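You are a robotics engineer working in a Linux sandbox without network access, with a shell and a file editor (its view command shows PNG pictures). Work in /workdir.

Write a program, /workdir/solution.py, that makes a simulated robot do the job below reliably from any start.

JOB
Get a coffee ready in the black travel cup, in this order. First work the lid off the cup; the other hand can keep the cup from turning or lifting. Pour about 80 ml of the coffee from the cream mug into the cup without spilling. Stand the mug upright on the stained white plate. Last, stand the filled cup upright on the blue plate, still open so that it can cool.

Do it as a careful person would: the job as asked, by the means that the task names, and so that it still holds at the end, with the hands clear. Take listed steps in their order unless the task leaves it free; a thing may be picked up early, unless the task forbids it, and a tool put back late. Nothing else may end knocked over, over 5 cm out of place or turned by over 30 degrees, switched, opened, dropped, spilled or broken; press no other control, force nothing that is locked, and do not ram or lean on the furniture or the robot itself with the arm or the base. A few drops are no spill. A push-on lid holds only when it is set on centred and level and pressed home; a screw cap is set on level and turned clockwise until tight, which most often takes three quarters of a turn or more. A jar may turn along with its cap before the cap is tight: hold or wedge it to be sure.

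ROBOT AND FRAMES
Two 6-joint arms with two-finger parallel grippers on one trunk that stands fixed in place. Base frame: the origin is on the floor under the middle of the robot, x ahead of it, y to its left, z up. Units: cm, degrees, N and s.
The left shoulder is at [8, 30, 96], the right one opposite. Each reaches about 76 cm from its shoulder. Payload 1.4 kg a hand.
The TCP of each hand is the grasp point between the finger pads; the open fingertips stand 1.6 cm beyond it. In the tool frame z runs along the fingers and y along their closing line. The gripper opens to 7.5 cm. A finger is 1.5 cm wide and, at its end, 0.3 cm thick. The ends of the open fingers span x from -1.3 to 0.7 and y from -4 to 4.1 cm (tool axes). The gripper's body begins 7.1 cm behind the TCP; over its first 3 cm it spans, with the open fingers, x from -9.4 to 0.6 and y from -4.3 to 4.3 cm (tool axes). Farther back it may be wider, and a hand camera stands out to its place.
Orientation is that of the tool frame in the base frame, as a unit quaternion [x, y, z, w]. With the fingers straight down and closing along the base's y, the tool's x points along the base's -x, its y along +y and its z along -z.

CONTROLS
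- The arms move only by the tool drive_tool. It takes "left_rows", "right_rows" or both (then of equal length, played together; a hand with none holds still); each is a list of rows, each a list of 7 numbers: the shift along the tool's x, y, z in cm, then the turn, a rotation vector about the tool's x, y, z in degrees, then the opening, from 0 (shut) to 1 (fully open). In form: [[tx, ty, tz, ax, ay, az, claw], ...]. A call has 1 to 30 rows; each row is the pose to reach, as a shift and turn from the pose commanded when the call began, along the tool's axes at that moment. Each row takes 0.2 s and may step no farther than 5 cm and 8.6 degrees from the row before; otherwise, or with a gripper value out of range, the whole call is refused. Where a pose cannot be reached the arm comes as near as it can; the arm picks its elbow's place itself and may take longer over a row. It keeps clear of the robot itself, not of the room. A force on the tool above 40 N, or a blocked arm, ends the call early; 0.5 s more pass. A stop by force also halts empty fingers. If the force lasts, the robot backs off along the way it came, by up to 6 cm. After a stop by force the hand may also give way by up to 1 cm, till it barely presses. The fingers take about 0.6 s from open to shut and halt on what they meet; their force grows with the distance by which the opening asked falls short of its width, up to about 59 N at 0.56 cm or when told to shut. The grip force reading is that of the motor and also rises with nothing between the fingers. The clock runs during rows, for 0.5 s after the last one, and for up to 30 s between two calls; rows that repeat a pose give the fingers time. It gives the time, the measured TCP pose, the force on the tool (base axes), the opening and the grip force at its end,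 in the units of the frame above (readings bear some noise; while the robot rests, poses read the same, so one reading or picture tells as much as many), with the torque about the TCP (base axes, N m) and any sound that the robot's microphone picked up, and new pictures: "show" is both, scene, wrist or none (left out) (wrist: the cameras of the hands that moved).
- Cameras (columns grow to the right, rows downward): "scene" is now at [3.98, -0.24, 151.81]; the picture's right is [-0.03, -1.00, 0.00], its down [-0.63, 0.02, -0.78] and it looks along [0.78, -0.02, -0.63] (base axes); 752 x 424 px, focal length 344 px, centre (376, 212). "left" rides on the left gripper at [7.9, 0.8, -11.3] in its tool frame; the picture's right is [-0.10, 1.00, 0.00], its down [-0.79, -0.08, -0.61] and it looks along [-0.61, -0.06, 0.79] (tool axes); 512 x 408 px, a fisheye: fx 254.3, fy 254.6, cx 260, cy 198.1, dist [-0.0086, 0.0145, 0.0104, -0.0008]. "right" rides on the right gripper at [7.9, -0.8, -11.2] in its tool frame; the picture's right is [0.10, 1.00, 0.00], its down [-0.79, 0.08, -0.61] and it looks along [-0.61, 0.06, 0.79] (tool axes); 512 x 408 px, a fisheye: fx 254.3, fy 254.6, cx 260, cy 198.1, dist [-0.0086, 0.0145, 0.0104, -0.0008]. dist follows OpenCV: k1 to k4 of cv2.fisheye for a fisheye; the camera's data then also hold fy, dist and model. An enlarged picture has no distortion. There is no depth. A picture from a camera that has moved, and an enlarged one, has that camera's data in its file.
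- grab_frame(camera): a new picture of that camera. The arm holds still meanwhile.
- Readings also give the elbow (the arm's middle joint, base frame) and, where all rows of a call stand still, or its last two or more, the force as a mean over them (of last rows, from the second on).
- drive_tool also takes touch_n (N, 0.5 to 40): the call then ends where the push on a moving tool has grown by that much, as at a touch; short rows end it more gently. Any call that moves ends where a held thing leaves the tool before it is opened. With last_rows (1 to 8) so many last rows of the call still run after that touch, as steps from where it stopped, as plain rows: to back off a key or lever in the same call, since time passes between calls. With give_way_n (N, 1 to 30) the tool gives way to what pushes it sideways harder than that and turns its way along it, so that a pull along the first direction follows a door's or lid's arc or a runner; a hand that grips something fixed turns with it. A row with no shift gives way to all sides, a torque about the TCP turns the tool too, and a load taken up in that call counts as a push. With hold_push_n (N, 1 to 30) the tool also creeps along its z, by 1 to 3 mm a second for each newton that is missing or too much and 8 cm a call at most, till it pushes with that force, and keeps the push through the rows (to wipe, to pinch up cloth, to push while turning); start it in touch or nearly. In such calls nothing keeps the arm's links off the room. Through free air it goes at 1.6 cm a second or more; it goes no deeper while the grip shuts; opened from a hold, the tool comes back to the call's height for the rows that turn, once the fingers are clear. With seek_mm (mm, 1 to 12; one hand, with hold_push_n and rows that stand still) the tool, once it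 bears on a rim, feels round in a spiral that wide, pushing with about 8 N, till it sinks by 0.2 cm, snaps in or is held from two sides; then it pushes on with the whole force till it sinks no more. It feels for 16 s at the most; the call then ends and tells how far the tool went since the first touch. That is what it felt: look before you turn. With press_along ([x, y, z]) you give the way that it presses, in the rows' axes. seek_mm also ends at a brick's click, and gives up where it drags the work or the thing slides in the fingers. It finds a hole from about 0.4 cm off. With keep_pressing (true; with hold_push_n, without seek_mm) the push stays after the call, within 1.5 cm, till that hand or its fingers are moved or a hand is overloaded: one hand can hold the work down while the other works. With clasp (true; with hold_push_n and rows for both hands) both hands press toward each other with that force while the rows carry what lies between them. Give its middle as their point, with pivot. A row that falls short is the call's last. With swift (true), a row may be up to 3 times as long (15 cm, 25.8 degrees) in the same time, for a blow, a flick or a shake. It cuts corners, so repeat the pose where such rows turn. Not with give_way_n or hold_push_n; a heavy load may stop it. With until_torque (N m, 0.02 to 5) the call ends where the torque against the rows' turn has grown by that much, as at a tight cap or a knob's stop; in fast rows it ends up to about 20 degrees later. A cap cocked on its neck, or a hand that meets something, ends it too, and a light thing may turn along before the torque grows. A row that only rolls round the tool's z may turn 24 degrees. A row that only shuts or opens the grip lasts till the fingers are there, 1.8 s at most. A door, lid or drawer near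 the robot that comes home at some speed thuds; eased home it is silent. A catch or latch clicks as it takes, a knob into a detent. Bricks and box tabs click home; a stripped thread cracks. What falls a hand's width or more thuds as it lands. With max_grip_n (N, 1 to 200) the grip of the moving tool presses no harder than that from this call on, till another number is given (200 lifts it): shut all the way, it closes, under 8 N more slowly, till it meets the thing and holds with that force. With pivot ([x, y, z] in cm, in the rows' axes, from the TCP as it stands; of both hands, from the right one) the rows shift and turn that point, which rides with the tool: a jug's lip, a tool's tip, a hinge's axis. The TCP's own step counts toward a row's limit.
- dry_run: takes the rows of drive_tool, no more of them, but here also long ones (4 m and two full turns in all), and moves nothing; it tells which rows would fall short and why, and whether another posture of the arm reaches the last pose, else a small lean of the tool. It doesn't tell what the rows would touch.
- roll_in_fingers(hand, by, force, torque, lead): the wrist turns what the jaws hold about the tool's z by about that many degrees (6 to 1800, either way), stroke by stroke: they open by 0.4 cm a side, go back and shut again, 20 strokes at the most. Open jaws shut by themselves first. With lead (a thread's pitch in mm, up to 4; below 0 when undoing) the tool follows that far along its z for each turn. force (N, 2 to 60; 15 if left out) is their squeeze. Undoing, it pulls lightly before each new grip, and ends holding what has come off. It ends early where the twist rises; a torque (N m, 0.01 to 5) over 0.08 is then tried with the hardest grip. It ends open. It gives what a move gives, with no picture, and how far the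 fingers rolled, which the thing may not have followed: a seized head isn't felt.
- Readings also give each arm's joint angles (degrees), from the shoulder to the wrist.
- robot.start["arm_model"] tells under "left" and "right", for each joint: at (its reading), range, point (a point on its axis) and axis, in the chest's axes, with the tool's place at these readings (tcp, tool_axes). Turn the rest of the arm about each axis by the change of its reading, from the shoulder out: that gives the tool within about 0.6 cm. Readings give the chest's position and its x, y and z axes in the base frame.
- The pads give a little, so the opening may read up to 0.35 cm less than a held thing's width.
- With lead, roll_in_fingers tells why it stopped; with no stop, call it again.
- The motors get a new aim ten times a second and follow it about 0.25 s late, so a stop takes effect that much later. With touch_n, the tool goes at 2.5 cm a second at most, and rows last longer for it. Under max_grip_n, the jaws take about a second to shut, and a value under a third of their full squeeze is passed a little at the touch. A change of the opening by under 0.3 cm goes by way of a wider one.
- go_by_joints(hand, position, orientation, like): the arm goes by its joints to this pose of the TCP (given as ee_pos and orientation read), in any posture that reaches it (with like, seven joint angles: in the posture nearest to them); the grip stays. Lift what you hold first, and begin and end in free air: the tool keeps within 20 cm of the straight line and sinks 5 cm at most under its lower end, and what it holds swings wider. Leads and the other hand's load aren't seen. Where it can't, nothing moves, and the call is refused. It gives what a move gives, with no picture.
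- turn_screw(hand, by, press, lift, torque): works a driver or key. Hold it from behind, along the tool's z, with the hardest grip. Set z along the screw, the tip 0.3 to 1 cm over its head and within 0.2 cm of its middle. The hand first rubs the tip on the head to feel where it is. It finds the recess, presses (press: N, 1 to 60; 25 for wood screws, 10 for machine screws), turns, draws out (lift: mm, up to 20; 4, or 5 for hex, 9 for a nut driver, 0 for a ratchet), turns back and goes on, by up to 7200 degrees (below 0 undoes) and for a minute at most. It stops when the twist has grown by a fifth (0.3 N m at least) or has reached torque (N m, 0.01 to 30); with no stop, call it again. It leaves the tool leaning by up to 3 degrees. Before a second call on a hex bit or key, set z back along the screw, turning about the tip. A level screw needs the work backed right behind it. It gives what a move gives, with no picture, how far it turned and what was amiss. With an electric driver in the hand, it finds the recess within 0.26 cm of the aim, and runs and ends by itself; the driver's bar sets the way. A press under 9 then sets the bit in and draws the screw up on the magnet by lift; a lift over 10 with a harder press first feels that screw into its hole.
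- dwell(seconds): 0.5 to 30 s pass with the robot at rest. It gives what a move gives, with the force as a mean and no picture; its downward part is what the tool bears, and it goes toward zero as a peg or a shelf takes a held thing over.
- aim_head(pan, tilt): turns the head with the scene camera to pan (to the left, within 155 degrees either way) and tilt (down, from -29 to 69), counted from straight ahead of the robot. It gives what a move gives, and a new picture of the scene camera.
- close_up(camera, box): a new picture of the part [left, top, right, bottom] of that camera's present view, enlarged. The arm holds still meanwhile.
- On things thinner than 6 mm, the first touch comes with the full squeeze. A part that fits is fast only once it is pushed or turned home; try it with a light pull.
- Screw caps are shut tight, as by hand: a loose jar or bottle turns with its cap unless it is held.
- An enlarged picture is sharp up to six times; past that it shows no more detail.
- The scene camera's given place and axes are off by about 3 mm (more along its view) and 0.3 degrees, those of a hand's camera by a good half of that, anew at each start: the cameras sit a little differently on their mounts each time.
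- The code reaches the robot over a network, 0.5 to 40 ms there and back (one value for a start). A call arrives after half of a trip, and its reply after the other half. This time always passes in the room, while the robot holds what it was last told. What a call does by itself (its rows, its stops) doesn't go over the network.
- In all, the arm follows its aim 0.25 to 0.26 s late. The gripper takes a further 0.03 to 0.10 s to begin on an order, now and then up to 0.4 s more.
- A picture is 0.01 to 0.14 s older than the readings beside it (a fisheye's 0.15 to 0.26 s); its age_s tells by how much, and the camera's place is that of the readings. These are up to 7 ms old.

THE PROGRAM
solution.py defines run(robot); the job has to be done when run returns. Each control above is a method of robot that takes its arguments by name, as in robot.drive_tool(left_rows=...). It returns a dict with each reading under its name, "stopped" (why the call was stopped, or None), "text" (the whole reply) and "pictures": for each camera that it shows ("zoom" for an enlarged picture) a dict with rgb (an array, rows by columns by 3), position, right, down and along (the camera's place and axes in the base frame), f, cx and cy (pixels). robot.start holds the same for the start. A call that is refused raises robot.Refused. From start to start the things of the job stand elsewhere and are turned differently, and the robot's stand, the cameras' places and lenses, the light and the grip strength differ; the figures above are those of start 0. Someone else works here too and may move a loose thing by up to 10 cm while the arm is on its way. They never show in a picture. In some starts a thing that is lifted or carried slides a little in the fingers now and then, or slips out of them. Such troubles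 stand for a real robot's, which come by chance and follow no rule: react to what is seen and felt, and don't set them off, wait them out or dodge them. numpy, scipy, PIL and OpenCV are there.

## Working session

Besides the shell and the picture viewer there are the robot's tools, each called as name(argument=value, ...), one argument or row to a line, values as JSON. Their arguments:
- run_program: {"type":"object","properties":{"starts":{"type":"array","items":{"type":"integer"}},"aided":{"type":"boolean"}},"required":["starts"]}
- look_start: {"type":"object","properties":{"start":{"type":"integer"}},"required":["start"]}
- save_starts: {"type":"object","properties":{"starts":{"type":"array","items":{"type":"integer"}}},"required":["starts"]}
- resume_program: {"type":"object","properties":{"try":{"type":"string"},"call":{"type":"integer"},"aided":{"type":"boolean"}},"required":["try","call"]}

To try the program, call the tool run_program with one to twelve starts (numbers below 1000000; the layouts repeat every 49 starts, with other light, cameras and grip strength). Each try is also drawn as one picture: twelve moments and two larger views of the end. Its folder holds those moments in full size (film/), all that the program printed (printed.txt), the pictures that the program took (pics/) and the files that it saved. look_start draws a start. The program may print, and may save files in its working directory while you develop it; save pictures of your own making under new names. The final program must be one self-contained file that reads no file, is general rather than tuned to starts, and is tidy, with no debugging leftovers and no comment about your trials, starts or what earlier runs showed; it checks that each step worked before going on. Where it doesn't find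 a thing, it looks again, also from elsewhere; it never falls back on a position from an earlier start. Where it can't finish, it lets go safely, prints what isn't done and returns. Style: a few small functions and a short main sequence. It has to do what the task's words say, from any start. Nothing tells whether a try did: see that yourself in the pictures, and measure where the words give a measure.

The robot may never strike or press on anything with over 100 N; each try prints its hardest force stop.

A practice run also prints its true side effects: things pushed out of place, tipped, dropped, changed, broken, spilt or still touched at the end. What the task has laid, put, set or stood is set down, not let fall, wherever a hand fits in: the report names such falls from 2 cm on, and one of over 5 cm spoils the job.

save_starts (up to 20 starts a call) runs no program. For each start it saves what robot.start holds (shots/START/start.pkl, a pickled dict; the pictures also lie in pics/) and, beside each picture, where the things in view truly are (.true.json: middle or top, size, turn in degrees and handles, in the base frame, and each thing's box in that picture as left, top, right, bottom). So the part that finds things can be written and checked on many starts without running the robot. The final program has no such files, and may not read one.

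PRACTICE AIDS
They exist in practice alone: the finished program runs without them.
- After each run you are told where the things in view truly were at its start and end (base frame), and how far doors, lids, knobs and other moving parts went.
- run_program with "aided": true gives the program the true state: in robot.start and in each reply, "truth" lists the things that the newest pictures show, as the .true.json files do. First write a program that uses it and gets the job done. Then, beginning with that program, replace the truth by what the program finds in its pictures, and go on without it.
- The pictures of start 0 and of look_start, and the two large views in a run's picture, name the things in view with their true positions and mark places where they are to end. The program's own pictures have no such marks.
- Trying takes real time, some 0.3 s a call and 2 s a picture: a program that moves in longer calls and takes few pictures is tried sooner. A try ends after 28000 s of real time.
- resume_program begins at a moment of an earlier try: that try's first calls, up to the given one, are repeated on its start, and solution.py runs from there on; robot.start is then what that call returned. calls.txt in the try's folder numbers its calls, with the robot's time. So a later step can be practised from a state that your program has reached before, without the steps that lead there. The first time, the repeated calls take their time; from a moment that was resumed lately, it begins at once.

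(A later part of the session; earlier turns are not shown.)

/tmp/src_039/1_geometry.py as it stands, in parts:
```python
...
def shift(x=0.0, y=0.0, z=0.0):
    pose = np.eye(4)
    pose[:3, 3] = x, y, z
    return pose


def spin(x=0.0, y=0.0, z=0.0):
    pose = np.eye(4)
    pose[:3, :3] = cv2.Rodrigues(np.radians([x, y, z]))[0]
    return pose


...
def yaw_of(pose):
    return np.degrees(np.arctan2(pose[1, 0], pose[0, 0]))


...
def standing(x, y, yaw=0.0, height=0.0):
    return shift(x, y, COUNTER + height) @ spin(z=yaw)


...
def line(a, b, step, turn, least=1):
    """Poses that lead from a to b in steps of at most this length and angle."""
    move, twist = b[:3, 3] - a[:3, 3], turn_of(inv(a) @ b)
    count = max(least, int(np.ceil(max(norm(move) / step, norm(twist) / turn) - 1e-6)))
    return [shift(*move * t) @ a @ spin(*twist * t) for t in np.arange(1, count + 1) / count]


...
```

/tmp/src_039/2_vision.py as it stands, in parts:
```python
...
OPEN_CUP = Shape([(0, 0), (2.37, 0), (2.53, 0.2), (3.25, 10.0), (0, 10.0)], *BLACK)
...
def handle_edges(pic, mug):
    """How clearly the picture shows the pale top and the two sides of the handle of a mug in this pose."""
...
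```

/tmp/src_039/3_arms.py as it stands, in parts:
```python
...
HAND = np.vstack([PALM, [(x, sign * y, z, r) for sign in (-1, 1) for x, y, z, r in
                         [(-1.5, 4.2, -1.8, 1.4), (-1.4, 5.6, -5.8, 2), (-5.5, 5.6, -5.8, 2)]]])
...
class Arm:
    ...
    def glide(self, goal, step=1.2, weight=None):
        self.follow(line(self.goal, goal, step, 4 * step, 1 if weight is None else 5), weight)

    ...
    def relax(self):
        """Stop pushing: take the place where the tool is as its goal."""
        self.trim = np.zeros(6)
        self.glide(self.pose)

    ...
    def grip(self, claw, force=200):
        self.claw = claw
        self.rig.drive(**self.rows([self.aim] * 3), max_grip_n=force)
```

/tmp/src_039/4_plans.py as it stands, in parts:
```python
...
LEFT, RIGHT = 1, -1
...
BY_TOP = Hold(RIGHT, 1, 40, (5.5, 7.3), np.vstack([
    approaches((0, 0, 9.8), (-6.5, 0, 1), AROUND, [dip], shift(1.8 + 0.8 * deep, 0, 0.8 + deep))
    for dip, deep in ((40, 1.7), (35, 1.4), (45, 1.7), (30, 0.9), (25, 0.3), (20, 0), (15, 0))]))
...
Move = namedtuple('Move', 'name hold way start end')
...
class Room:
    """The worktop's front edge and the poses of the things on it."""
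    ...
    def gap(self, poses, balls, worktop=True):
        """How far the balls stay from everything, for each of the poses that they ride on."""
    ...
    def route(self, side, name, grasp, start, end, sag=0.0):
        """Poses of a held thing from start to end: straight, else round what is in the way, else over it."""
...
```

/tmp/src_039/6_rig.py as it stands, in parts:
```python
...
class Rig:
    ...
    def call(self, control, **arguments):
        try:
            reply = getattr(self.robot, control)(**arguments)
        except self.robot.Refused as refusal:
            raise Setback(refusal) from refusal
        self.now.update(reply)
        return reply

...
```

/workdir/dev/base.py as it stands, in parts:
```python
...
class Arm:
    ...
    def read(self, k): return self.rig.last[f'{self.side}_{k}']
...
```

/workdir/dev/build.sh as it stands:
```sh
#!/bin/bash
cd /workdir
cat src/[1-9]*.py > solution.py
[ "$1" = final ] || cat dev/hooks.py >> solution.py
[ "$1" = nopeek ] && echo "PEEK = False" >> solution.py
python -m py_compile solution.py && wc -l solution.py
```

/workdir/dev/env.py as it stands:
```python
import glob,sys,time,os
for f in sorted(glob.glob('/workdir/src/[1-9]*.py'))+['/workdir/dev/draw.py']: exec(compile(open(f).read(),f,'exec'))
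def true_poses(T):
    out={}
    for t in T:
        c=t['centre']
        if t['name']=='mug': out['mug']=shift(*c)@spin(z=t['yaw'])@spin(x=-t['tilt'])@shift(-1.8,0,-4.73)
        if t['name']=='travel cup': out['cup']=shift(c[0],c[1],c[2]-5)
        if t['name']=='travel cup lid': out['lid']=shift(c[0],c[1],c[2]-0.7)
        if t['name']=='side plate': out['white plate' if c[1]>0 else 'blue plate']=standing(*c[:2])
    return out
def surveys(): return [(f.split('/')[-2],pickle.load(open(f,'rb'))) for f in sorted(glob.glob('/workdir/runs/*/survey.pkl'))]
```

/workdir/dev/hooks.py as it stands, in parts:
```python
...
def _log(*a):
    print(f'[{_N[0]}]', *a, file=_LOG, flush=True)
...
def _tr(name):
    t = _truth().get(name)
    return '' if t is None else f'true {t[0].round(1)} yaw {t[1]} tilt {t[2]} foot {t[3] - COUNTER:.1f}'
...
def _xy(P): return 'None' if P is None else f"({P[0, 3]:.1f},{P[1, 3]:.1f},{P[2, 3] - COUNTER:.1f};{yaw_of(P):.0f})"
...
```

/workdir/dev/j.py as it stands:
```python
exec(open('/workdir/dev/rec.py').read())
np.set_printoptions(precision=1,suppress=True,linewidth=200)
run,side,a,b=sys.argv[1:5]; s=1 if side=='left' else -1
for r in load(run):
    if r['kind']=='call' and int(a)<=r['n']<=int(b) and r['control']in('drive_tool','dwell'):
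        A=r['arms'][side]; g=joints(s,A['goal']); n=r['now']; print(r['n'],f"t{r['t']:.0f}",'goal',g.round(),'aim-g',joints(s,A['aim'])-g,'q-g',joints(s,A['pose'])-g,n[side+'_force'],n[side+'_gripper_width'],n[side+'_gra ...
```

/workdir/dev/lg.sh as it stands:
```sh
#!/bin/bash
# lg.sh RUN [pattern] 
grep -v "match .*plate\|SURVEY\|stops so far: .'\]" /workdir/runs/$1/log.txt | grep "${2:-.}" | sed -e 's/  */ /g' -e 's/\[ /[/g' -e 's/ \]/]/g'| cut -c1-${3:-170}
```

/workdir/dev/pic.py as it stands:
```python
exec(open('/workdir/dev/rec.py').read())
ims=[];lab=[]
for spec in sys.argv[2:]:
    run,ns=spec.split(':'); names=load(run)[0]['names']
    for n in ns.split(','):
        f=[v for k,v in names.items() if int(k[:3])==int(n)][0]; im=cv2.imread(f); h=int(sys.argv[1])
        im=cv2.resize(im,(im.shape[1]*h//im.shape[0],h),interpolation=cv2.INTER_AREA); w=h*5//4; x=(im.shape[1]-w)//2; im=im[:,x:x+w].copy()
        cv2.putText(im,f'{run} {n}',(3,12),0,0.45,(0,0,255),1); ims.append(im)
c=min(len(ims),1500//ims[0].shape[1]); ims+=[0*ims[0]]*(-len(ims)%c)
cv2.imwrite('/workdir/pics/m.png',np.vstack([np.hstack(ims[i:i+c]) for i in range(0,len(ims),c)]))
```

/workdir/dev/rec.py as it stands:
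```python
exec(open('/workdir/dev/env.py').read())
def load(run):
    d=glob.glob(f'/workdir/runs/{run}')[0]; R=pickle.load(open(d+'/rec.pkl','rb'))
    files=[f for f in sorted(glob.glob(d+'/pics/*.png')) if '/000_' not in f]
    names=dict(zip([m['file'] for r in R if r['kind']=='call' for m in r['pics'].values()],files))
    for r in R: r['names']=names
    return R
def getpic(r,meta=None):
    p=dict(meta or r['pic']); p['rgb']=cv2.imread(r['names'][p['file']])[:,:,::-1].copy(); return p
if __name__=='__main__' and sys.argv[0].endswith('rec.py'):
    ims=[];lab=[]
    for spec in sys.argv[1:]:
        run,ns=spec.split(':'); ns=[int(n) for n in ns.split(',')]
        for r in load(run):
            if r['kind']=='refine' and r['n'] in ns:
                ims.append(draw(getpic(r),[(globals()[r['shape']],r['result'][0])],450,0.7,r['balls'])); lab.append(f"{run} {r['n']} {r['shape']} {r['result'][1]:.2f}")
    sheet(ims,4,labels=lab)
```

run_program(
  starts=[30,31,32,33,34,35,36,37,38],
)

```text
start 30: the program ran to its end; ended at 381 s after 228 calls; force stops 0; side effects: none; picture: runs/039_start30/film.png
truly, at the start (base frame, cm): travel cup middle [44.1, -0.3, 96.4], turned 88.0 degrees; mug middle [59.0, 2.4, 96.1], turned -35.0 degrees; side plate middle [48.4, 38.0, 92.4], turned 164.0 degrees; side plate middle [47.1, -24.4, 92.4], turned 94.0 degrees; coffee drawer middle [57.6, -33.5, 75.9], slid to 0.0 (shut 0.0, open 38.0); utensil drawer middle [57.6, 31.5, 75.9], slid to 0.0 (shut 0.0, open 38.0); travel cup lid middle [44.1, -0.3, 101.0], turned 88.0 degrees; coffee pod middle [66.5, 40.5, 93.6], turned -90.0 degrees; dish brush middle [68.5, -53.5, 93.4], turned -90.0 degrees
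truly, at the end (base frame, cm): travel cup middle [47.3, -23.9, 97.0], turned 89.0 degrees; mug middle [47.3, 39.3, 96.8], turned 141.0 degrees; side plate middle [48.4, 38.0, 92.4], turned 164.0 degrees; side plate middle [47.1, -24.4, 92.4], turned 94.0 degrees; travel cup lid middle [55.5, 57.0, 92.1], turned 170.0 degrees
truly, parts that move: coffee drawer slides from 0 (shut) to 380 (open) mm: 0 at the start, 0 to 0 on the way, 0 at the end; utensil drawer slides from 0 (shut) to 380 (open) mm: 0 at the start, 0 to 0 on the way, 0 at the end
About 80 ml poured.

start 31: the program ran to its end; ended at 410 s after 248 calls; force stops 0; side effects: none; picture: runs/039_start31/film.png
truly, at the start (base frame, cm): travel cup middle [49.5, -10.6, 96.4], turned 175.0 degrees; mug middle [61.6, -11.0, 96.1], turned 156.0 degrees; side plate middle [48.4, 11.4, 92.4], turned -59.0 degrees; side plate middle [51.6, -38.3, 92.4], turned -5.0 degrees; travel cup lid middle [49.5, -10.6, 101.0], turned 175.0 degrees; utensil drawer middle [57.6, 11.5, 75.9], slid to 0.0 (shut 0.0, open 38.0); coffee pod middle [66.5, 20.5, 93.6], turned -90.0 degrees; coffee drawer middle [57.6, -53.5, 75.9], slid to 0.0 (shut 0.0, open 38.0); pod jar middle [69.0, 39.0, 97.5], turned -28.0 degrees; pod jar lid middle [69.0, 39.0, 102.8], turned -28.0 degrees; food can middle [73.0, 29.0, 96.8], turned -90.0 degrees; can lid middle [73.0, 29.0, 102.4], turned -90.0 degrees; coffee pod middle [74.0, 20.5, 93.6], turned -50.0 degrees
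truly, at the end (base frame, cm): travel cup middle [51.6, -36.7, 97.0], turned -128.0 degrees; mug middle [47.5, 11.5, 96.8], turned 149.0 degrees; side plate middle [48.4, 11.4, 92.4], turned -59.0 degrees; side plate middle [51.6, -38.3, 92.4], turned -5.0 degrees; travel cup lid middle [42.3, -21.8, 92.1], turned -98.0 degrees
truly, parts that move: utensil drawer slides from 0 (shut) to 380 (open) mm: 0 at the start, 0 to 0 on the way, 0 at the end; coffee drawer slides from 0 (shut) to 380 (open) mm: 0 at the start, 0 to 0 on the way, 0 at the end
Setback: the cup is no longer where it was.
About 81 ml poured.

start 32: the program ran to its end; ended at 329 s after 204 calls; force stops 0; side effects: none; picture: runs/039_start32/film.png
truly, at the start (base frame, cm): travel cup middle [46.9, -17.6, 96.4], turned 1.0 degrees; mug middle [57.3, -2.8, 96.1], turned 87.0 degrees; side plate middle [50.9, 21.1, 92.4], turned 79.0 degrees; side plate middle [48.7, -46.0, 92.4], turned 54.0 degrees; travel cup lid middle [46.9, -17.6, 101.0], turned 1.0 degrees; utensil drawer middle [57.6, 21.5, 75.9], slid to 0.0 (shut 0.0, open 38.0); coffee drawer middle [57.6, -43.5, 75.9], slid to 0.0 (shut 0.0, open 38.0); coffee pod middle [66.5, 30.5, 93.6], turned -90.0 degrees; pod jar middle [69.0, 49.0, 97.5], turned -28.0 degrees; coffee pod middle [74.0, 30.5, 93.6], turned -50.0 degrees; food can middle [73.0, 39.0, 96.8], turned -90.0 degrees
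truly, at the end (base frame, cm): travel cup middle [49.6, -46.8, 97.0], turned 3.0 degrees; mug middle [50.4, 21.6, 96.8], turned 142.0 degrees; side plate middle [50.9, 21.1, 92.4], turned 79.0 degrees; side plate middle [48.7, -46.0, 92.4], turned 54.0 degrees; pod jar lid middle [69.0, 49.0, 102.8], turned -28.0 degrees
truly, parts that move: utensil drawer slides from 0 (shut) to 380 (open) mm: 0 at the start, 0 to 0 on the way, 0 at the end; coffee drawer slides from 0 (shut) to 380 (open) mm: 0 at the start, 0 to 0 on the way, 0 at the end
About 81 ml poured.

start 33: the program ran to its end; ended at 338 s after 202 calls; force stops 0; side effects: none; picture: runs/039_start33/film.png
truly, at the start (base frame, cm): travel cup middle [41.6, -4.4, 96.4], turned 113.0 degrees; mug middle [59.1, 7.1, 96.1], turned -121.0 degrees; side plate middle [50.0, 29.8, 92.4], turned -98.0 degrees; side plate middle [47.4, -39.1, 92.4], turned -45.0 degrees; travel cup lid middle [41.6, -4.4, 101.0], turned 113.0 degrees; utensil drawer middle [57.6, 26.5, 75.9], slid to 0.0 (shut 0.0, open 38.0); coffee drawer middle [57.6, -38.5, 75.9], slid to 0.0 (shut 0.0, open 38.0); coffee pod middle [66.5, 35.5, 93.6], turned -90.0 degrees; coffee pod middle [74.0, 35.5, 93.6], turned -50.0 degrees
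truly, at the end (base frame, cm): travel cup middle [48.1, -39.0, 97.0], turned 115.0 degrees; mug middle [48.8, 30.5, 96.8], turned 171.0 degrees; side plate middle [50.0, 29.8, 92.4], turned -98.0 degrees; side plate middle [47.4, -39.1, 92.4], turned -45.0 degrees; travel cup lid middle [42.5, 15.5, 92.1], turned -148.0 degrees
truly, parts that move: utensil drawer slides from 0 (shut) to 380 (open) mm: 0 at the start, 0 to 0 on the way, 0 at the end; coffee drawer slides from 0 (shut) to 380 (open) mm: 0 at the start, 0 to 0 on the way, 0 at the end
About 81 ml poured.

start 34: the program ran to its end; ended at 345 s after 222 calls; force stops 0; side effects: none; picture: runs/039_start34/film.png
truly, at the start (base frame, cm): travel cup middle [53.5, -6.5, 96.4], turned -63.0 degrees; mug middle [55.9, 10.6, 96.1], turned 169.0 degrees; side plate middle [60.8, 29.9, 92.4], turned 81.0 degrees; side plate middle [56.4, -25.1, 92.4], turned -169.0 degrees; utensil drawer middle [67.6, 31.5, 75.9], slid to 0.0 (shut 0.0, open 38.0); travel cup lid middle [53.5, -6.5, 101.0], turned -63.0 degrees; coffee pod middle [76.5, 40.5, 93.6], turned -90.0 degrees; coffee drawer middle [67.6, -33.5, 75.9], slid to 0.0 (shut 0.0, open 38.0)
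truly, at the end (base frame, cm): travel cup middle [56.3, -24.8, 97.0], turned -62.0 degrees; mug middle [59.3, 29.9, 96.8], turned 170.0 degrees; side plate middle [60.8, 29.9, 92.4], turned 81.0 degrees; side plate middle [56.4, -25.1, 92.4], turned -169.0 degrees; travel cup lid middle [53.0, 45.5, 92.1], turned -29.0 degrees
truly, parts that move: utensil drawer slides from 0 (shut) to 380 (open) mm: 0 at the start, 0 to 0 on the way, 0 at the end; coffee drawer slides from 0 (shut) to 380 (open) mm: 0 at the start, 0 to 0 on the way, 0 at the end
About 78 ml poured.

start 35: the program ran to its end; ended at 293 s after 177 calls; force stops 0; side effects: none; picture: runs/039_start35/film.png
truly, at the start (base frame, cm): travel cup middle [47.1, 4.0, 96.4], turned 18.0 degrees; mug middle [60.3, 10.7, 96.1], turned 127.0 degrees; side plate middle [46.9, 36.1, 92.4], turned -10.0 degrees; side plate middle [45.6, -27.9, 92.4], turned -83.0 degrees; travel cup lid middle [47.1, 4.0, 101.0], turned 18.0 degrees; utensil drawer middle [57.6, 31.5, 75.9], slid to 0.0 (shut 0.0, open 38.0); coffee pod middle [66.5, 40.5, 93.6], turned -90.0 degrees
truly, at the end (base frame, cm): travel cup middle [46.0, -27.2, 97.0], turned 24.0 degrees; mug middle [45.1, 37.5, 96.8], turned 129.0 degrees; side plate middle [46.9, 36.1, 92.4], turned -10.0 degrees; side plate middle [45.6, -27.9, 92.4], turned -83.0 degrees; travel cup lid middle [41.1, 19.2, 92.1], turned 67.0 degrees
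truly, parts that move: utensil drawer slides from 0 (shut) to 380 (open) mm: 0 at the start, 0 to 0 on the way, 0 at the end; coffee drawer slides from 0 (shut) to 380 (open) mm: 0 at the start, 0 to 0 on the way, 0 at the end
About 80 ml poured.

start 36: the program ran to its end; ended at 412 s after 247 calls; force stops 0; side effects: none; picture: runs/039_start36/film.png
truly, at the start (base frame, cm): travel cup middle [50.4, -3.9, 96.4], turned -68.0 degrees; mug middle [45.5, 14.2, 96.1], turned -43.0 degrees; side plate middle [48.6, 36.5, 92.4], turned -162.0 degrees; side plate middle [60.4, -23.6, 92.4], turned 161.0 degrees; coffee drawer middle [57.6, -33.5, 75.9], slid to 0.0 (shut 0.0, open 38.0); utensil drawer middle [57.6, 31.5, 75.9], slid to 0.0 (shut 0.0, open 38.0); travel cup lid middle [50.4, -3.9, 101.0], turned -68.0 degrees; coffee pod middle [66.5, 40.5, 93.6], turned -90.0 degrees
truly, at the end (base frame, cm): travel cup middle [61.1, -23.2, 97.0], turned -71.0 degrees; mug middle [47.3, 35.3, 96.8], turned -171.0 degrees; side plate middle [48.6, 36.5, 92.4], turned -162.0 degrees; side plate middle [60.4, -23.6, 92.4], turned 161.0 degrees; travel cup lid middle [42.3, 18.2, 92.1], turned -23.0 degrees
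truly, parts that move: coffee drawer slides from 0 (shut) to 380 (open) mm: 0 at the start, 0 to 0 on the way, 0 at the end; utensil drawer slides from 0 (shut) to 380 (open) mm: 0 at the start, 0 to 0 on the way, 0 at the end
About 83 ml poured.

start 37: the program ran to its end; ended at 289 s after 174 calls; force stops 0; side effects: none; picture: runs/039_start37/film.png
truly, at the start (base frame, cm): travel cup middle [40.8, -10.4, 96.4], turned -121.0 degrees; mug middle [47.7, 4.8, 96.1], turned -175.0 degrees; side plate middle [41.8, 22.3, 92.4], turned 167.0 degrees; side plate middle [45.1, -45.0, 92.4], turned -157.0 degrees; coffee pod middle [61.5, 30.5, 93.6], turned -90.0 degrees; utensil drawer middle [52.6, 21.5, 75.9], slid to 0.0 (shut 0.0, open 38.0); pod jar lid middle [64.0, 49.0, 102.8], turned -28.0 degrees; can lid middle [68.0, 39.0, 102.4], turned -90.0 degrees; travel cup lid middle [40.8, -10.4, 101.0], turned -121.0 degrees; pod jar middle [64.0, 49.0, 97.5], turned -28.0 degrees; food can middle [68.0, 39.0, 96.8], turned -90.0 degrees; coffee drawer middle [52.6, -43.5, 75.9], slid to 0.0 (shut 0.0, open 38.0); coffee pod middle [69.0, 30.5, 93.6], turned -50.0 degrees
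truly, at the end (base frame, cm): travel cup middle [44.2, -42.7, 97.0], turned -84.0 degrees; mug middle [41.3, 21.6, 96.8], turned -179.0 degrees; side plate middle [41.8, 22.3, 92.4], turned 167.0 degrees; side plate middle [45.1, -45.0, 92.4], turned -157.0 degrees; pod jar lid middle [64.0, 49.0, 102.8], turned -28.0 degrees; pod jar middle [64.0, 49.0, 97.5], turned -28.0 degrees; coffee drawer middle [52.6, -43.5, 75.9], slid to 0.0 (shut 0.0, open 38.0); coffee pod middle [61.5, 30.5, 93.6], turned -90.0 degrees; can lid middle [68.0, 39.0, 102.4], turned -90.0 degrees
truly, parts that move: utensil drawer slides from 0 (shut) to 380 (open) mm: 0 at the start, 0 to 0 on the way, 0 at the end; coffee drawer slides from 0 (shut) to 380 (open) mm: 0 at the start, 0 to 0 on the way, 0 at the end
About 79 ml poured.

start 38: the program ran to its end; ended at 384 s after 241 calls; force stops 0; side effects: none; picture: runs/039_start38/film.png
truly, at the start (base frame, cm): travel cup middle [64.3, -8.7, 96.4], turned 3.0 degrees; mug middle [50.9, 14.8, 96.1], turned 95.0 degrees; side plate middle [57.3, 39.2, 92.4], turned -17.0 degrees; side plate middle [56.2, -26.2, 92.4], turned 10.0 degrees; utensil drawer middle [67.6, 31.5, 75.9], slid to 0.0 (shut 0.0, open 38.0); coffee pod middle [76.5, 40.5, 93.6], turned -90.0 degrees; coffee drawer middle [67.6, -33.5, 75.9], slid to 0.0 (shut 0.0, open 38.0); travel cup lid middle [64.3, -8.7, 101.0], turned 3.0 degrees
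truly, at the end (base frame, cm): travel cup middle [57.0, -25.9, 97.0], turned 9.0 degrees; mug middle [55.6, 40.7, 96.8], turned 141.0 degrees; side plate middle [57.3, 39.2, 92.4], turned -17.0 degrees; side plate middle [56.2, -26.2, 92.4], turned 10.0 degrees; travel cup lid middle [53.3, 58.3, 92.1], turned 61.0 degrees
truly, parts that move: utensil drawer slides from 0 (shut) to 380 (open) mm: 0 at the start, 0 to 0 on the way, 0 at the end; coffee drawer slides from 0 (shut) to 380 (open) mm: 0 at the start, 0 to 0 on the way, 0 at the end
About 77 ml poured.
```

```bash
cd /workdir; dev/lg.sh 039_start31 'TAKE\|SETB\|match cup\|note\|confirm (.cup.,)' 140; echo; dev/lg.sh 039_start37 'TAKE\|SETB\|match cup\|note\|hang.*cup\|release r' 140; echo; for s in 30 31 32 33 34 35 36 37 38; do echo $s $(grep -o "gauge ml [0-9.]*" runs/039_start$s/log.txt | cut -c10- | tr '\n' ' ') $(grep -o "END.*" runs/039_start$s/log.txt); done
```

```text
[10] match cup (50.1,-10.7,0.0;0) [0.92, 0.34] 
[11] TAKE mug BY_RIM -1 h48/d35 (64.0,-11.9,0.0;-12) > (59.0,-4.0,0.0;-40) q [14. 40. 60. 31. 27. -21.]
[27] confirm ('cup',) [0.88] [0.0]
[29] SETBACK in confirm the cup is no longer where it was shares [0.88, 0.14]
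[42] match cup (49.9,-8.8,0.0;0) [0.8, 0.16] 
[43] TAKE mug BY_RIM 1 h-34/d25 (58.6,-3.3,0.0;146) > (53.0,29.0,0.0;155) q [-28. 36. 73. 6. -6. 3.]
[72] match cup (50.0,-8.8,0.0;0) [0.86, 0.35] 
[73] TAKE cup BY_WAIST -1 h90/d46 (50.0,-8.8,0.0;0) > None q [8. 39. 74. 59. 43. 101.]
[93] TAKE cup BY_LID 1 h-80/d25 (50.0,-8.8,0.0;0) > None q [-31. 36. 70. 19. -43. 26.]
[109] note ['heard: pop']
[133] match cup (49.4,-8.8,0.0;0) [0.53, 0.85] 
[135] TAKE mug BY_HANDLE 1 h-28/d38 (54.1,29.3,0.0;152) > None q [13. 5. 118. 14. -31. 28.]
[177] confirm ('cup',) [0.62] [0.0]
[206] match cup (49.4,-8.8,0.0;0) [0.97, 0.83] 
[208] TAKE cup BY_TOP -1 h-30/d40 (49.4,-8.8,0.0;0) > (52.5,-38.5,0.7;0) q [37. 30. 76. 49. -45. 57.]
[246] match cup (52.1,-36.5,0.7;0) [0.99, 0.74] 

[8] match cup (40.1,-10.3,0.0;0) [0.77, 0.33] 
[9] TAKE cup BY_WAIST -1 h90/d46 (40.1,-10.3,0.0;0) > None q [8. 17. 108. 47. 43. 101.]
[23] TAKE cup BY_LID 1 h-70/d25 (40.1,-10.3,0.0;0) > None q [-43. 16. 101. 1. -24. 12.]
[41] note ['heard: pop']
[43] release right cup w 5.63 goal (40.1,-10.3,-0.3;0) read (39.9,-9.8,0.1;0) 
[65] match cup (40.2,-10.2,0.0;0) [0.35, 0.74] 
[67] TAKE mug BY_HANDLE 1 h5/d38 (48.9,5.0,0.0;-175) > None q [-46. 12. 108. 21. 38. -37.]
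[132] match cup (40.2,-10.3,0.0;0) [0.88, 0.71] 
[134] TAKE cup BY_TOP -1 h-30/d40 (40.2,-10.3,0.0;0) > (44.5,-44.8,0.7;0) q [44. 14. 98. 50. -47. 66.]
[152] hang [0. 0. 0.2] 0 cup 0.79 read (40.3,-10.0,2.4;-0) 
[155] hang [0. 0. 0.2] 0 cup 0.72 read (42.7,-29.5,4.1;-0) 
[159] hang [0.1 0. 0.2] 0 cup 0.77 read (44.8,-45.0,4.0;-0) 
[161] release right cup w 6.13 goal (44.5,-44.8,-0.1;-0) read (46.1,-45.6,1.6;0) 
[172] match cup (43.8,-42.8,0.7;0) [0.92, 0.75] 

30 135.2 122.1 121.3 126.0 42.6 42.2 END real 634 sim 380.7
31 111.8 120.1 116.7 141.6 120.6 43.1 39.1 END real 682 sim 409.6
32 118.1 120.3 121.2 118.5 39.8 38.8 END real 575 sim 328.9
33 118.2 120.5 120.4 123.3 40.0 39.3 END real 580 sim 337.7
34 100.4 125.9 119.1 117.3 121.5 119.5 41.8 41.3 END real 584 sim 344.0
35 129.6 119.2 122.0 122.3 40.0 41.7 END real 492 sim 292.5
36 82.7 115.6 118.6 134.6 122.7 120.5 37.1 36.3 END real 702 sim 411.5
37 125.9 121.0 128.7 123.4 44.0 45.4 END real 519 sim 288.5
38 120.2 122.7 119.3 121.2 45.9 44.5 END real 653 sim 383.9
```

View /workdir/runs/039_start31/film.png

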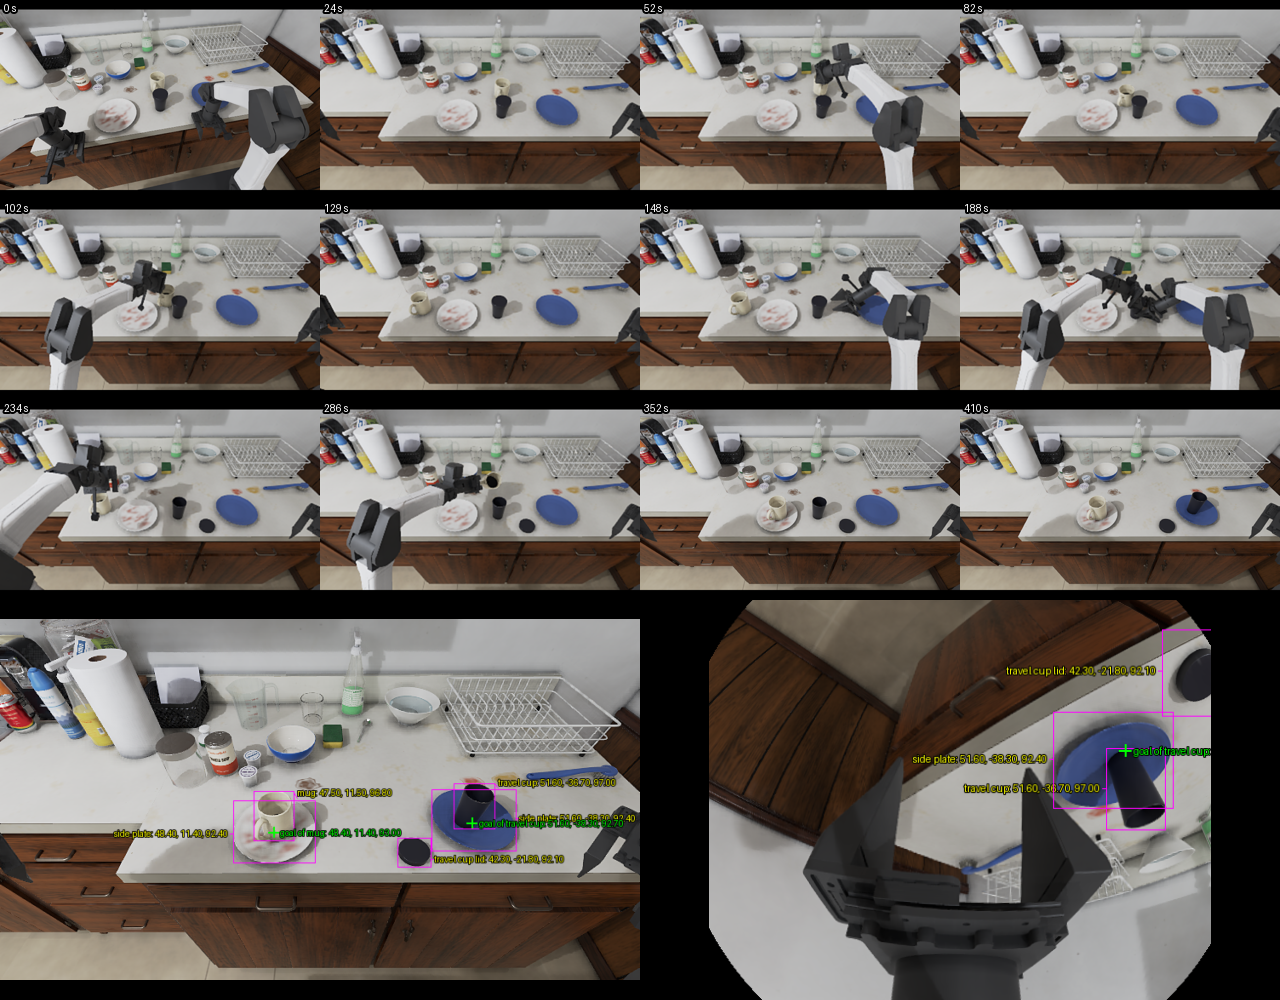

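```bash
cd /workdir && python dev/pic.py 420 039_start31:11,27,29 && cat > /tmp/body.py <<'E'
def _body(rig):
    arm = rig.arms[RIGHT]; rig.shapes['cup'] = OPEN_CUP; rig.volumes = [120, 45]
    way = min(BY_TOP.ways, key=lambda w: norm(w[2] - arm.grasp))
    end = standing(47.4, -42.4, 0, 0.7); arm.move = Move('cup', BY_TOP, way, None, end)
    def see(tag):
        rig.call('grab_frame', camera='right'); _log(tag, 'goal', _xy(arm.carried), 'read', _xy(arm.pose @ inv(arm.grasp)), 'w', arm.width, _tr('cup'), [t['yaw'] for t in rig.now['truth'] if t['name'] == 'travel cup'])
    rig.call('dwell', seconds=1); see('over')
    arm.glide(end @ arm.grasp, 0.6); see('end')
    arm.glide(shift(z=-0.8) @ end @ arm.grasp, 0.3, 0); see('pressed')
    arm.glide(arm.goal, weight=0); arm.relax(); see('relaxed')
    out = arm.goal @ inv(way[2]) @ way[0]
    arm.grip(1); see('open')
    for p in line(arm.goal, out, 2.3, 90): arm.glide(p); see('out')
E
python dev/mkres.py 037_start1 228 /tmp/body.py nopeek
```

```text
1407 solution.py
```

View /workdir/pics/m.png

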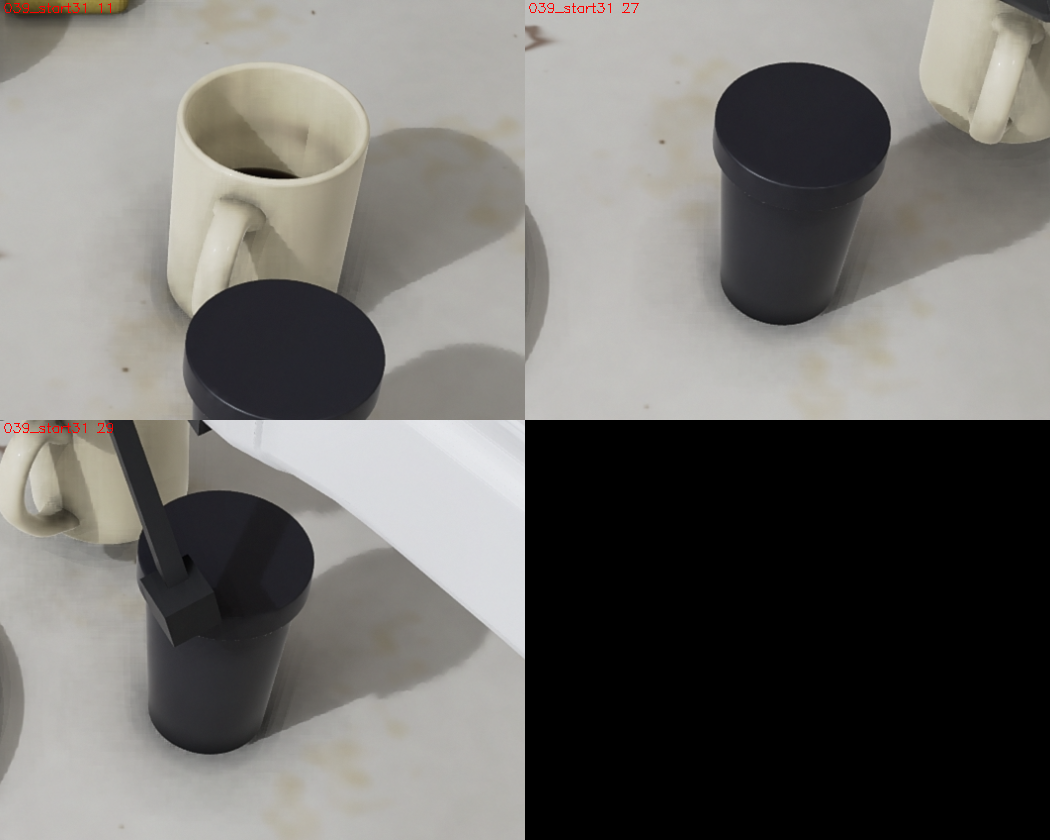

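resume_program(
  try="037_start1",
  call=228,
  aided=true,
)

```text
start 1: the program ran to its end; ended at 380 s after 17 calls; force stops 0; side effects: none; picture: runs/040_start1/film.png
truly, at the start (base frame, cm): travel cup middle [62.2, -15.1, 96.4], turned 100.0 degrees; mug middle [52.9, 8.5, 96.1], turned 81.0 degrees; side plate middle [49.7, 32.8, 92.4], turned 5.0 degrees; side plate middle [46.8, -42.7, 92.4], turned -45.0 degrees; utensil drawer middle [57.6, 21.5, 75.9], slid to 0.0 (shut 0.0, open 38.0); coffee drawer middle [57.6, -43.5, 75.9], slid to 0.0 (shut 0.0, open 38.0); travel cup lid middle [62.2, -15.1, 101.0], turned 100.0 degrees; coffee pod middle [66.5, 30.5, 93.6], turned -90.0 degrees; pod jar middle [69.0, 49.0, 97.5], turned -28.0 degrees; coffee pod middle [74.0, 30.5, 93.6], turned -50.0 degrees; food can middle [73.0, 39.0, 96.8], turned -90.0 degrees
truly, at the end (base frame, cm): travel cup middle [48.3, -40.8, 97.0], turned 116.0 degrees; mug middle [49.1, 34.0, 96.8], turned 151.0 degrees; side plate middle [49.7, 32.8, 92.4], turned 5.0 degrees; side plate middle [46.8, -42.7, 92.4], turned -45.0 degrees; coffee drawer middle [57.6, -43.5, 75.9], slid to 0.0 (shut 0.0, open 38.0); travel cup lid middle [44.1, 0.0, 92.1], turned 165.0 degrees; dish brush middle [68.5, -63.5, 93.4], turned -90.0 degrees
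truly, parts that move: utensil drawer slides from 0 (shut) to 380 (open) mm: 0 at the start, 0 to 0 on the way, 0 at the end; coffee drawer slides from 0 (shut) to 380 (open) mm: 0 at the start, 0 to 0 on the way, 0 at the end
```

```bash
cd /workdir && dev/lg.sh 040_start1 'goal' 150; cat > /tmp/t.py <<'E'
exec(open('/workdir/dev/rec.py').read())
np.set_printoptions(precision=1,suppress=True,linewidth=200)
R=load('039_start31')
r=[r for r in R if r['kind']=='refine' and r['n']==11][-1]; pic=getpic(r); P=r['result'][0]; print(P[:3,3],r['result'][1])
print([(y,round(handle_edges(pic,P@spin(z=y-yaw_of(P))),1).item()) for y in [-30,-12,0,140,145,150,153,156,159,162,165,170]])
C={c['n']:c for c in R if c['kind']=='call'}
a,b=C[27]['arms']['right'],C[28]['arms']['right']; room=Room(C[27]['edge'],C[27]['room'])
path=room.route(-1,'mug',inv(a['load']),a['goal']@inv(a['grasp']),b['goal']@inv(b['grasp']),0.5)
print(path[:,:3,3].T); print(room.gap(path@inv(a['load']),HAND), room.gap(path@a['grasp'],HAND))
E
python /tmp/t.py; ls dev/ | tr '\n' ' '
```

```text
[2] over goal (47.4,-42.4,3.9;-0) read (47.7,-42.6,4.0;0) w 6.07 true [47.6 -40.9 94.1] yaw 0 tilt 5 foot 2.3 [111.0]
[4] end goal (47.4,-42.4,0.7;-0) read (48.6,-42.8,2.1;-0) w 6.07 true [48.3 -41.2 92.2] yaw 0 tilt 5 foot 0.5 [111.0]
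[6] pressed goal (47.4,-42.4,-0.1;-0) read (48.9,-43.0,2.1;-0) w 6.07 true [48.4 -41.3 92.2] yaw 0 tilt 5 foot 0.4 [111.0]
[9] relaxed goal (49.0,-43.0,2.1;-0) read (49.0,-43.1,2.3;-0) w 6.07 true [48.4 -41.3 92.2] yaw 0 tilt 5 foot 0.5 [111.0]
[11] open goal (49.0,-43.0,2.1;-0) read (49.2,-43.1,2.5;-0) w 7.46 true [48.6 -40.9 92.] yaw 0 tilt 0 foot 0.6 [111.0]
[13] out goal (47.3,-41.6,2.1;-0) read (47.6,-41.5,2.2;-0) w 7.46 true [48.3 -40.8 92.] yaw 0 tilt 0 foot 0.6 [116.0]
[15] out goal (45.6,-40.2,2.1;-0) read (45.8,-40.0,2.0;-0) w 7.47 true [48.3 -40.8 92.] yaw 0 tilt 0 foot 0.6 [116.0]
[17] out goal (43.9,-38.8,2.1;-0) read (44.0,-38.7,2.1;-1) w 7.47 true [48.3 -40.8 92.] yaw 0 tilt 0 foot 0.6 [116.0]
[ 64.  -11.9  91.7] 0.8903225806451613
[(-30, -1.1), (-12, 0.0), (0, -0.7), (140, -0.8), (145, -0.5), (150, -0.9), (153, -0.7), (156, -0.7), (159, -1.4), (162, -1.4), (165, -3.0), (170, -3.3)]
[[ 57.4  57.4  57.4  58.5  59.6  60.8  61.9  63.1  64.2  63.3  62.5  61.6  60.7  59.9  59.   59.   59. ]
 [-22.8 -22.8 -22.8 -21.2 -19.7 -18.1 -16.5 -15.  -13.4 -11.8 -10.3  -8.7  -7.1  -5.6  -4.   -4.   -4. ]
 [ 95.4  97.4  99.4  99.3  99.2  99.1  99.   98.9  98.8  98.7  98.6  98.5  98.4  98.3  98.2  96.2  94.2]]
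[4.4 6.1 8.  7.7 7.6 7.6 7.5 5.9 4.7 4.  3.7 3.6 3.6 4.  4.9 3.5 2.6] [ 6.2  8.1 10.1  9.9  9.8  9.4  7.8  6.5  5.7  5.3  5.2  5.1  5.2  5.6  6.5  5.   3.8]
a1.py a2.py a3.py a4.py a5.py a6.py a7.py base.py build.sh c1.py draw.py e1.py e2.py e3.py e4.py e5.py e6.py e7.py e8.py ed.py env.py f1.py fake.py fit.py fr.py g1.py g2.py g3.py g4.py g5.py h1.py h2.py h3.py hooks.py j.py lag.py layouts.py lg.sh mk7.sh mk8.sh mkres.py mont.py mot.py p1.py p2.py p3.py pic.py rec.py v1.py v2.py v3.py v4.py v5.py w1.py x1.py x2.py 
```

```bash
cd /workdir && dev/lg.sh 039_start31 . 150 | sed -n '3,16p'; python dev/j.py 039_start31 right 12 36 | cut -c1-160; cat dev/h3.py | head -30; python dev/rec.py 039_start31:13,14 >/dev/null; grep -n "" runs/039_start31/calls.txt | sed -n '12,30p' | cut -d: -f2 | tr '\n' ';'
```

```text
[11] TAKE mug BY_RIM -1 h48/d35 (64.0,-11.9,0.0;-12) > (59.0,-4.0,0.0;-40) q [14. 40. 60. 31. 27. -21.]
[15] confirm ('cup', 'mug') [0.86, 0.79] [0.0, 0.12]
[18] sight right mug 0.85 d [0.39 1.05 3.32] turn [0.5 -9.5 -0.] cam [-0.01] 
[22] sight right mug 0.83 d [-0.35 0.01 0.23] turn [-0.8 0.1 -0.1] cam [0.] 
[24] taken w 0.62 off [-0.13 0.02 -0.12] trim [-0.1 0.1 -1. 0.9 -0.3 -0.1] q3 70.0
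[27] confirm ('cup',) [0.88] [0.0]
[29] SETBACK in confirm the cup is no longer where it was shares [0.88, 0.14]
[29] carried right mug w 0.63 goal (59.0,-4.0,2.8;-40) read (58.9,-3.7,2.7;-40) 
[31] release right mug w 0.63 goal (59.0,-4.0,-0.8;-40) read (58.7,-2.8,1.6;-39) 
[42] match cup (49.9,-8.8,0.0;0) [0.8, 0.16] 
[43] match mug (58.6,-3.3,0.0;146) [0.79] 
[43] TAKE mug BY_RIM 1 h-34/d25 (58.6,-3.3,0.0;146) > (53.0,29.0,0.0;155) q [-28. 36. 73. 6. -6. 3.]
[47] confirm ('cup', 'mug') [0.88, 0.82] [0.0, 0.11]
[50] sight left mug 0.96 d [-0.51 0.57 -0.65] turn [1.8 0.4 0.] cam [-0.14] 
12 t36 goal [ 13.  34.  48.  44.  28. -22.] aim-g [-22.8 -14.8  16.9  11.8 -10.7   8.3] q-g [-22.9 -15.8  18.   11.7 -10.5   8.6] [-8.1, 0.7, -5.5] 3.37 0.0
13 t40 goal [ 13.  34.  48.  44.  28. -22.] aim-g [ 0.2  0.5 -0.4 -0.4  0.3 -0.3] q-g [ 0.3 -0.9  1.4 -1.1  0.   0.5] [-5.8, -2.1, -3.8] 3.37 0.0
16 t41 goal [ 13.  38.  48.  44.  28. -22.] aim-g [ 0.2  0.6 -0.4 -0.4  0.3 -0.3] q-g [ 0.2 -0.5  1.1 -1.5  0.6  0.2] [-4.8, -1.8, -1.6] 3.37 0.1
17 t42 goal [ 13.  38.  48.  44.  28. -22.] aim-g [ 0.2  0.6 -0.4 -0.4  0.3 -0.3] q-g [ 0.2 -0.5  1.  -1.5  0.6  0.2] [-5.6, -1.2, -1.5] 3.37 0.1
19 t44 goal [ 16.  29.  69.  23.  25. -22.] aim-g [ 0.2 -0.5  0.5 -0.4 -0.4 -0.3] q-g [ 0.2 -0.2  1.2 -1.1  0.4  0.1] [8.0, 1.3, 2.9] 3.37 0.1
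20 t46 goal [ 16.  29.  69.  23.  25. -22.] aim-g [-0.2  0.3 -1.4  1.3 -0.7 -0.4] q-g [ 0.1 -0.2 -0.1  0.3 -0.1 -0.1] [-3.0, -1.5, -2.9] 3.37 0.0
21 t47 goal [ 16.  29.  69.  23.  25. -22.] aim-g [-0.2  0.3 -1.4  1.3 -0.7 -0.4] q-g [ 0.1 -0.2 -0.2  0.3 -0.1 -0.1] [-3.0, -0.9, -2.2] 3.37 0.1
23 t49 goal [ 17.  32.  70.  19.  23. -22.] aim-g [ 0.1  0.7 -0.5  0.5 -0.7 -0.4] q-g [-0.1 -0.3  0.1 -0.   0.3  0. ] [-5.4, -2.3, 0.2] 3.37 0.1
24 t50 goal [ 17.  32.  70.  19.  23. -22.] aim-g [ 0.1  0.7 -0.5  0.5 -0.7 -0.4] q-g [ 0.  -0.2  0.1  0.  -0.  -0.1] [-2.6, -1.4, 0.1] 0.62 53.6
25 t52 goal [ 17.  32.  64.  25.  23. -22.] aim-g [ 0.  -1.1 -0.8 -4.6  0.2 -1.1] q-g [ 0.2 -0.3  0.5 -1.  -0.4 -0.4] [0.5, -0.2, -2.4] 0.63 53.4
26 t55 goal [  8.  11.  90.  20.  22. -21.] aim-g [ 0.  -0.8 -0.8 -4.6  0.2 -1.1] q-g [ 0.2 -0.7  1.3 -1.5 -0.2  0.2] [-3.1, -0.3, -5.5] 0.63 52.9
28 t60 goal [ 35.  35.  59.  26. -17.   1.] aim-g [ 0.  -1.1 -0.7 -3.9 -1.1 -1.1] q-g [ 0.2 -0.5  1.1 -0.9  0.1  0.1] [-0.4, -0.6, -3.5] 0.63 53.1
30 t62 goal [ 35.  34.  66.  19. -17.   1.] aim-g [ 0.  -1.1 -0.7 -3.9 -1.1 -1.1] q-g [ 0.4 -2.   0.1 -1.5 -0.1 -0.3] [-0.3, -1.4, 2.3] 0.63 52.7
31 t64 goal [ 35.  34.  68.  17. -17.   1.] aim-g [ 0.   0.1  0.5 -0.4  0.   0. ] q-g [ 1.  -1.9 -1.1  0.9  0.1  0.5] [-3.8, -0.1, 7.4] 0.63 53.1
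32 t65 goal [ 35.  34.  68.  17. -17.   1.] aim-g [ 0.   0.1  0.5 -0.4  0.   0. ] q-g [ 1.  -2.  -0.9  0.7  0.2  0.5] [0.2, 3.3, 9.6] 0.63 53.1
33 t66 goal [ 36.  32.  67.  18. -17.   2.] aim-g [ 0.2 -0.6 -0.4  0.4  0.4  0.3] q-g [ 0.8 -0.5  0.1  3.9  1.2  1.4] [-3.9, -2.5, -1.0] 0.63 52.6
34 t68 goal [ 36.  32.  67.  18. -17.   2.] aim-g [ 0.2 -0.6 -0.4  0.4  0.4  0.3] q-g [ 0.8 -0.7  0.3  0.9  1.1  0.8] [-0.1, 2.2, 0.8] 3.35 0.1
35 t70 goal [ 38.  28.  61.  29. -18.   3.] aim-g [ 0.2 -0.6 -0.4  0.4 -0.3  0.3] q-g [ 0.4 -0.2  0.7 -0.4 -0.1  0.2] [6.0, 3.6, 1.1] 3.35 0.1
36 t76 goal [-45. -12.  92.  75.  -0.  -0.] aim-g [ 32.5  15.2 -11.7 -17.9  -6.9   0.8] q-g [ 33.   15.7 -11.8 -18.1  -6.6   0.8] [5.7, 0.9, 5.0] 3.35 0.0
exec(open('/workdir/dev/rec.py').read())
PAD=shift(-0.3,0,0.7)
class A(Arm):
    def __init__(s,now,name,side): s.rig=s; s.now=now; s.name=name; s.side=side
res=[]
for run in sys.argv[1:]:
    for r in load(run):
        if r['kind']=='call' and 'left' in r['pics'] and r['arms']['left']['weight']>3 and r['now']['left_gripper_width']>1.3:
            a=A(r['now'],'left',1); load_=r['arms']['left']['load']; p=getpic(r,r['pics']['left']); t=[t for t in r['truth'] if t['name']=='mug'][0]; b=a.body(); fits=[]
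            for ang in (0,8,16,24,32):
                e=a.pose@PAD@spin(y=ang)@inv(PAD)@load_
                fits.append(refine(p,MUG,slide(p,MUG,e,b,9),b,e,(0.7,0.7,0.7,5)))
            P,q=max(fits,key=lambda f:f[1]); d=inv(load_)@inv(a.pose)@P
            res.append(f"{t['tilt']}:{-turn_of(d)[1]:.0f}({q:.2f},{norm(apply(inv(a.pose)@P@inv(load_),PAD[:3,3])-PAD[:3,3]):.1f})")
print(*res)
12 35.6 s drive_tool;13 39.8 s drive_tool;14 39.8 s close_up;15 39.9 s close_up;16 40.9 s drive_tool;17 42.4 s dwell;18 42.4 s grab_frame;19 44.5 s drive_tool;20 45.5 s drive_tool;21 47.0 s dwell;22 47.0 s grab_frame;23 48.6 s drive_tool;24 50.0 s drive_tool;25 52.3 s drive_tool;26 55.3 s drive_tool;27 55.3 s close_up;28 59.7 s drive_tool;29 59.8 s close_up;30 62.1 s drive_tool;
```

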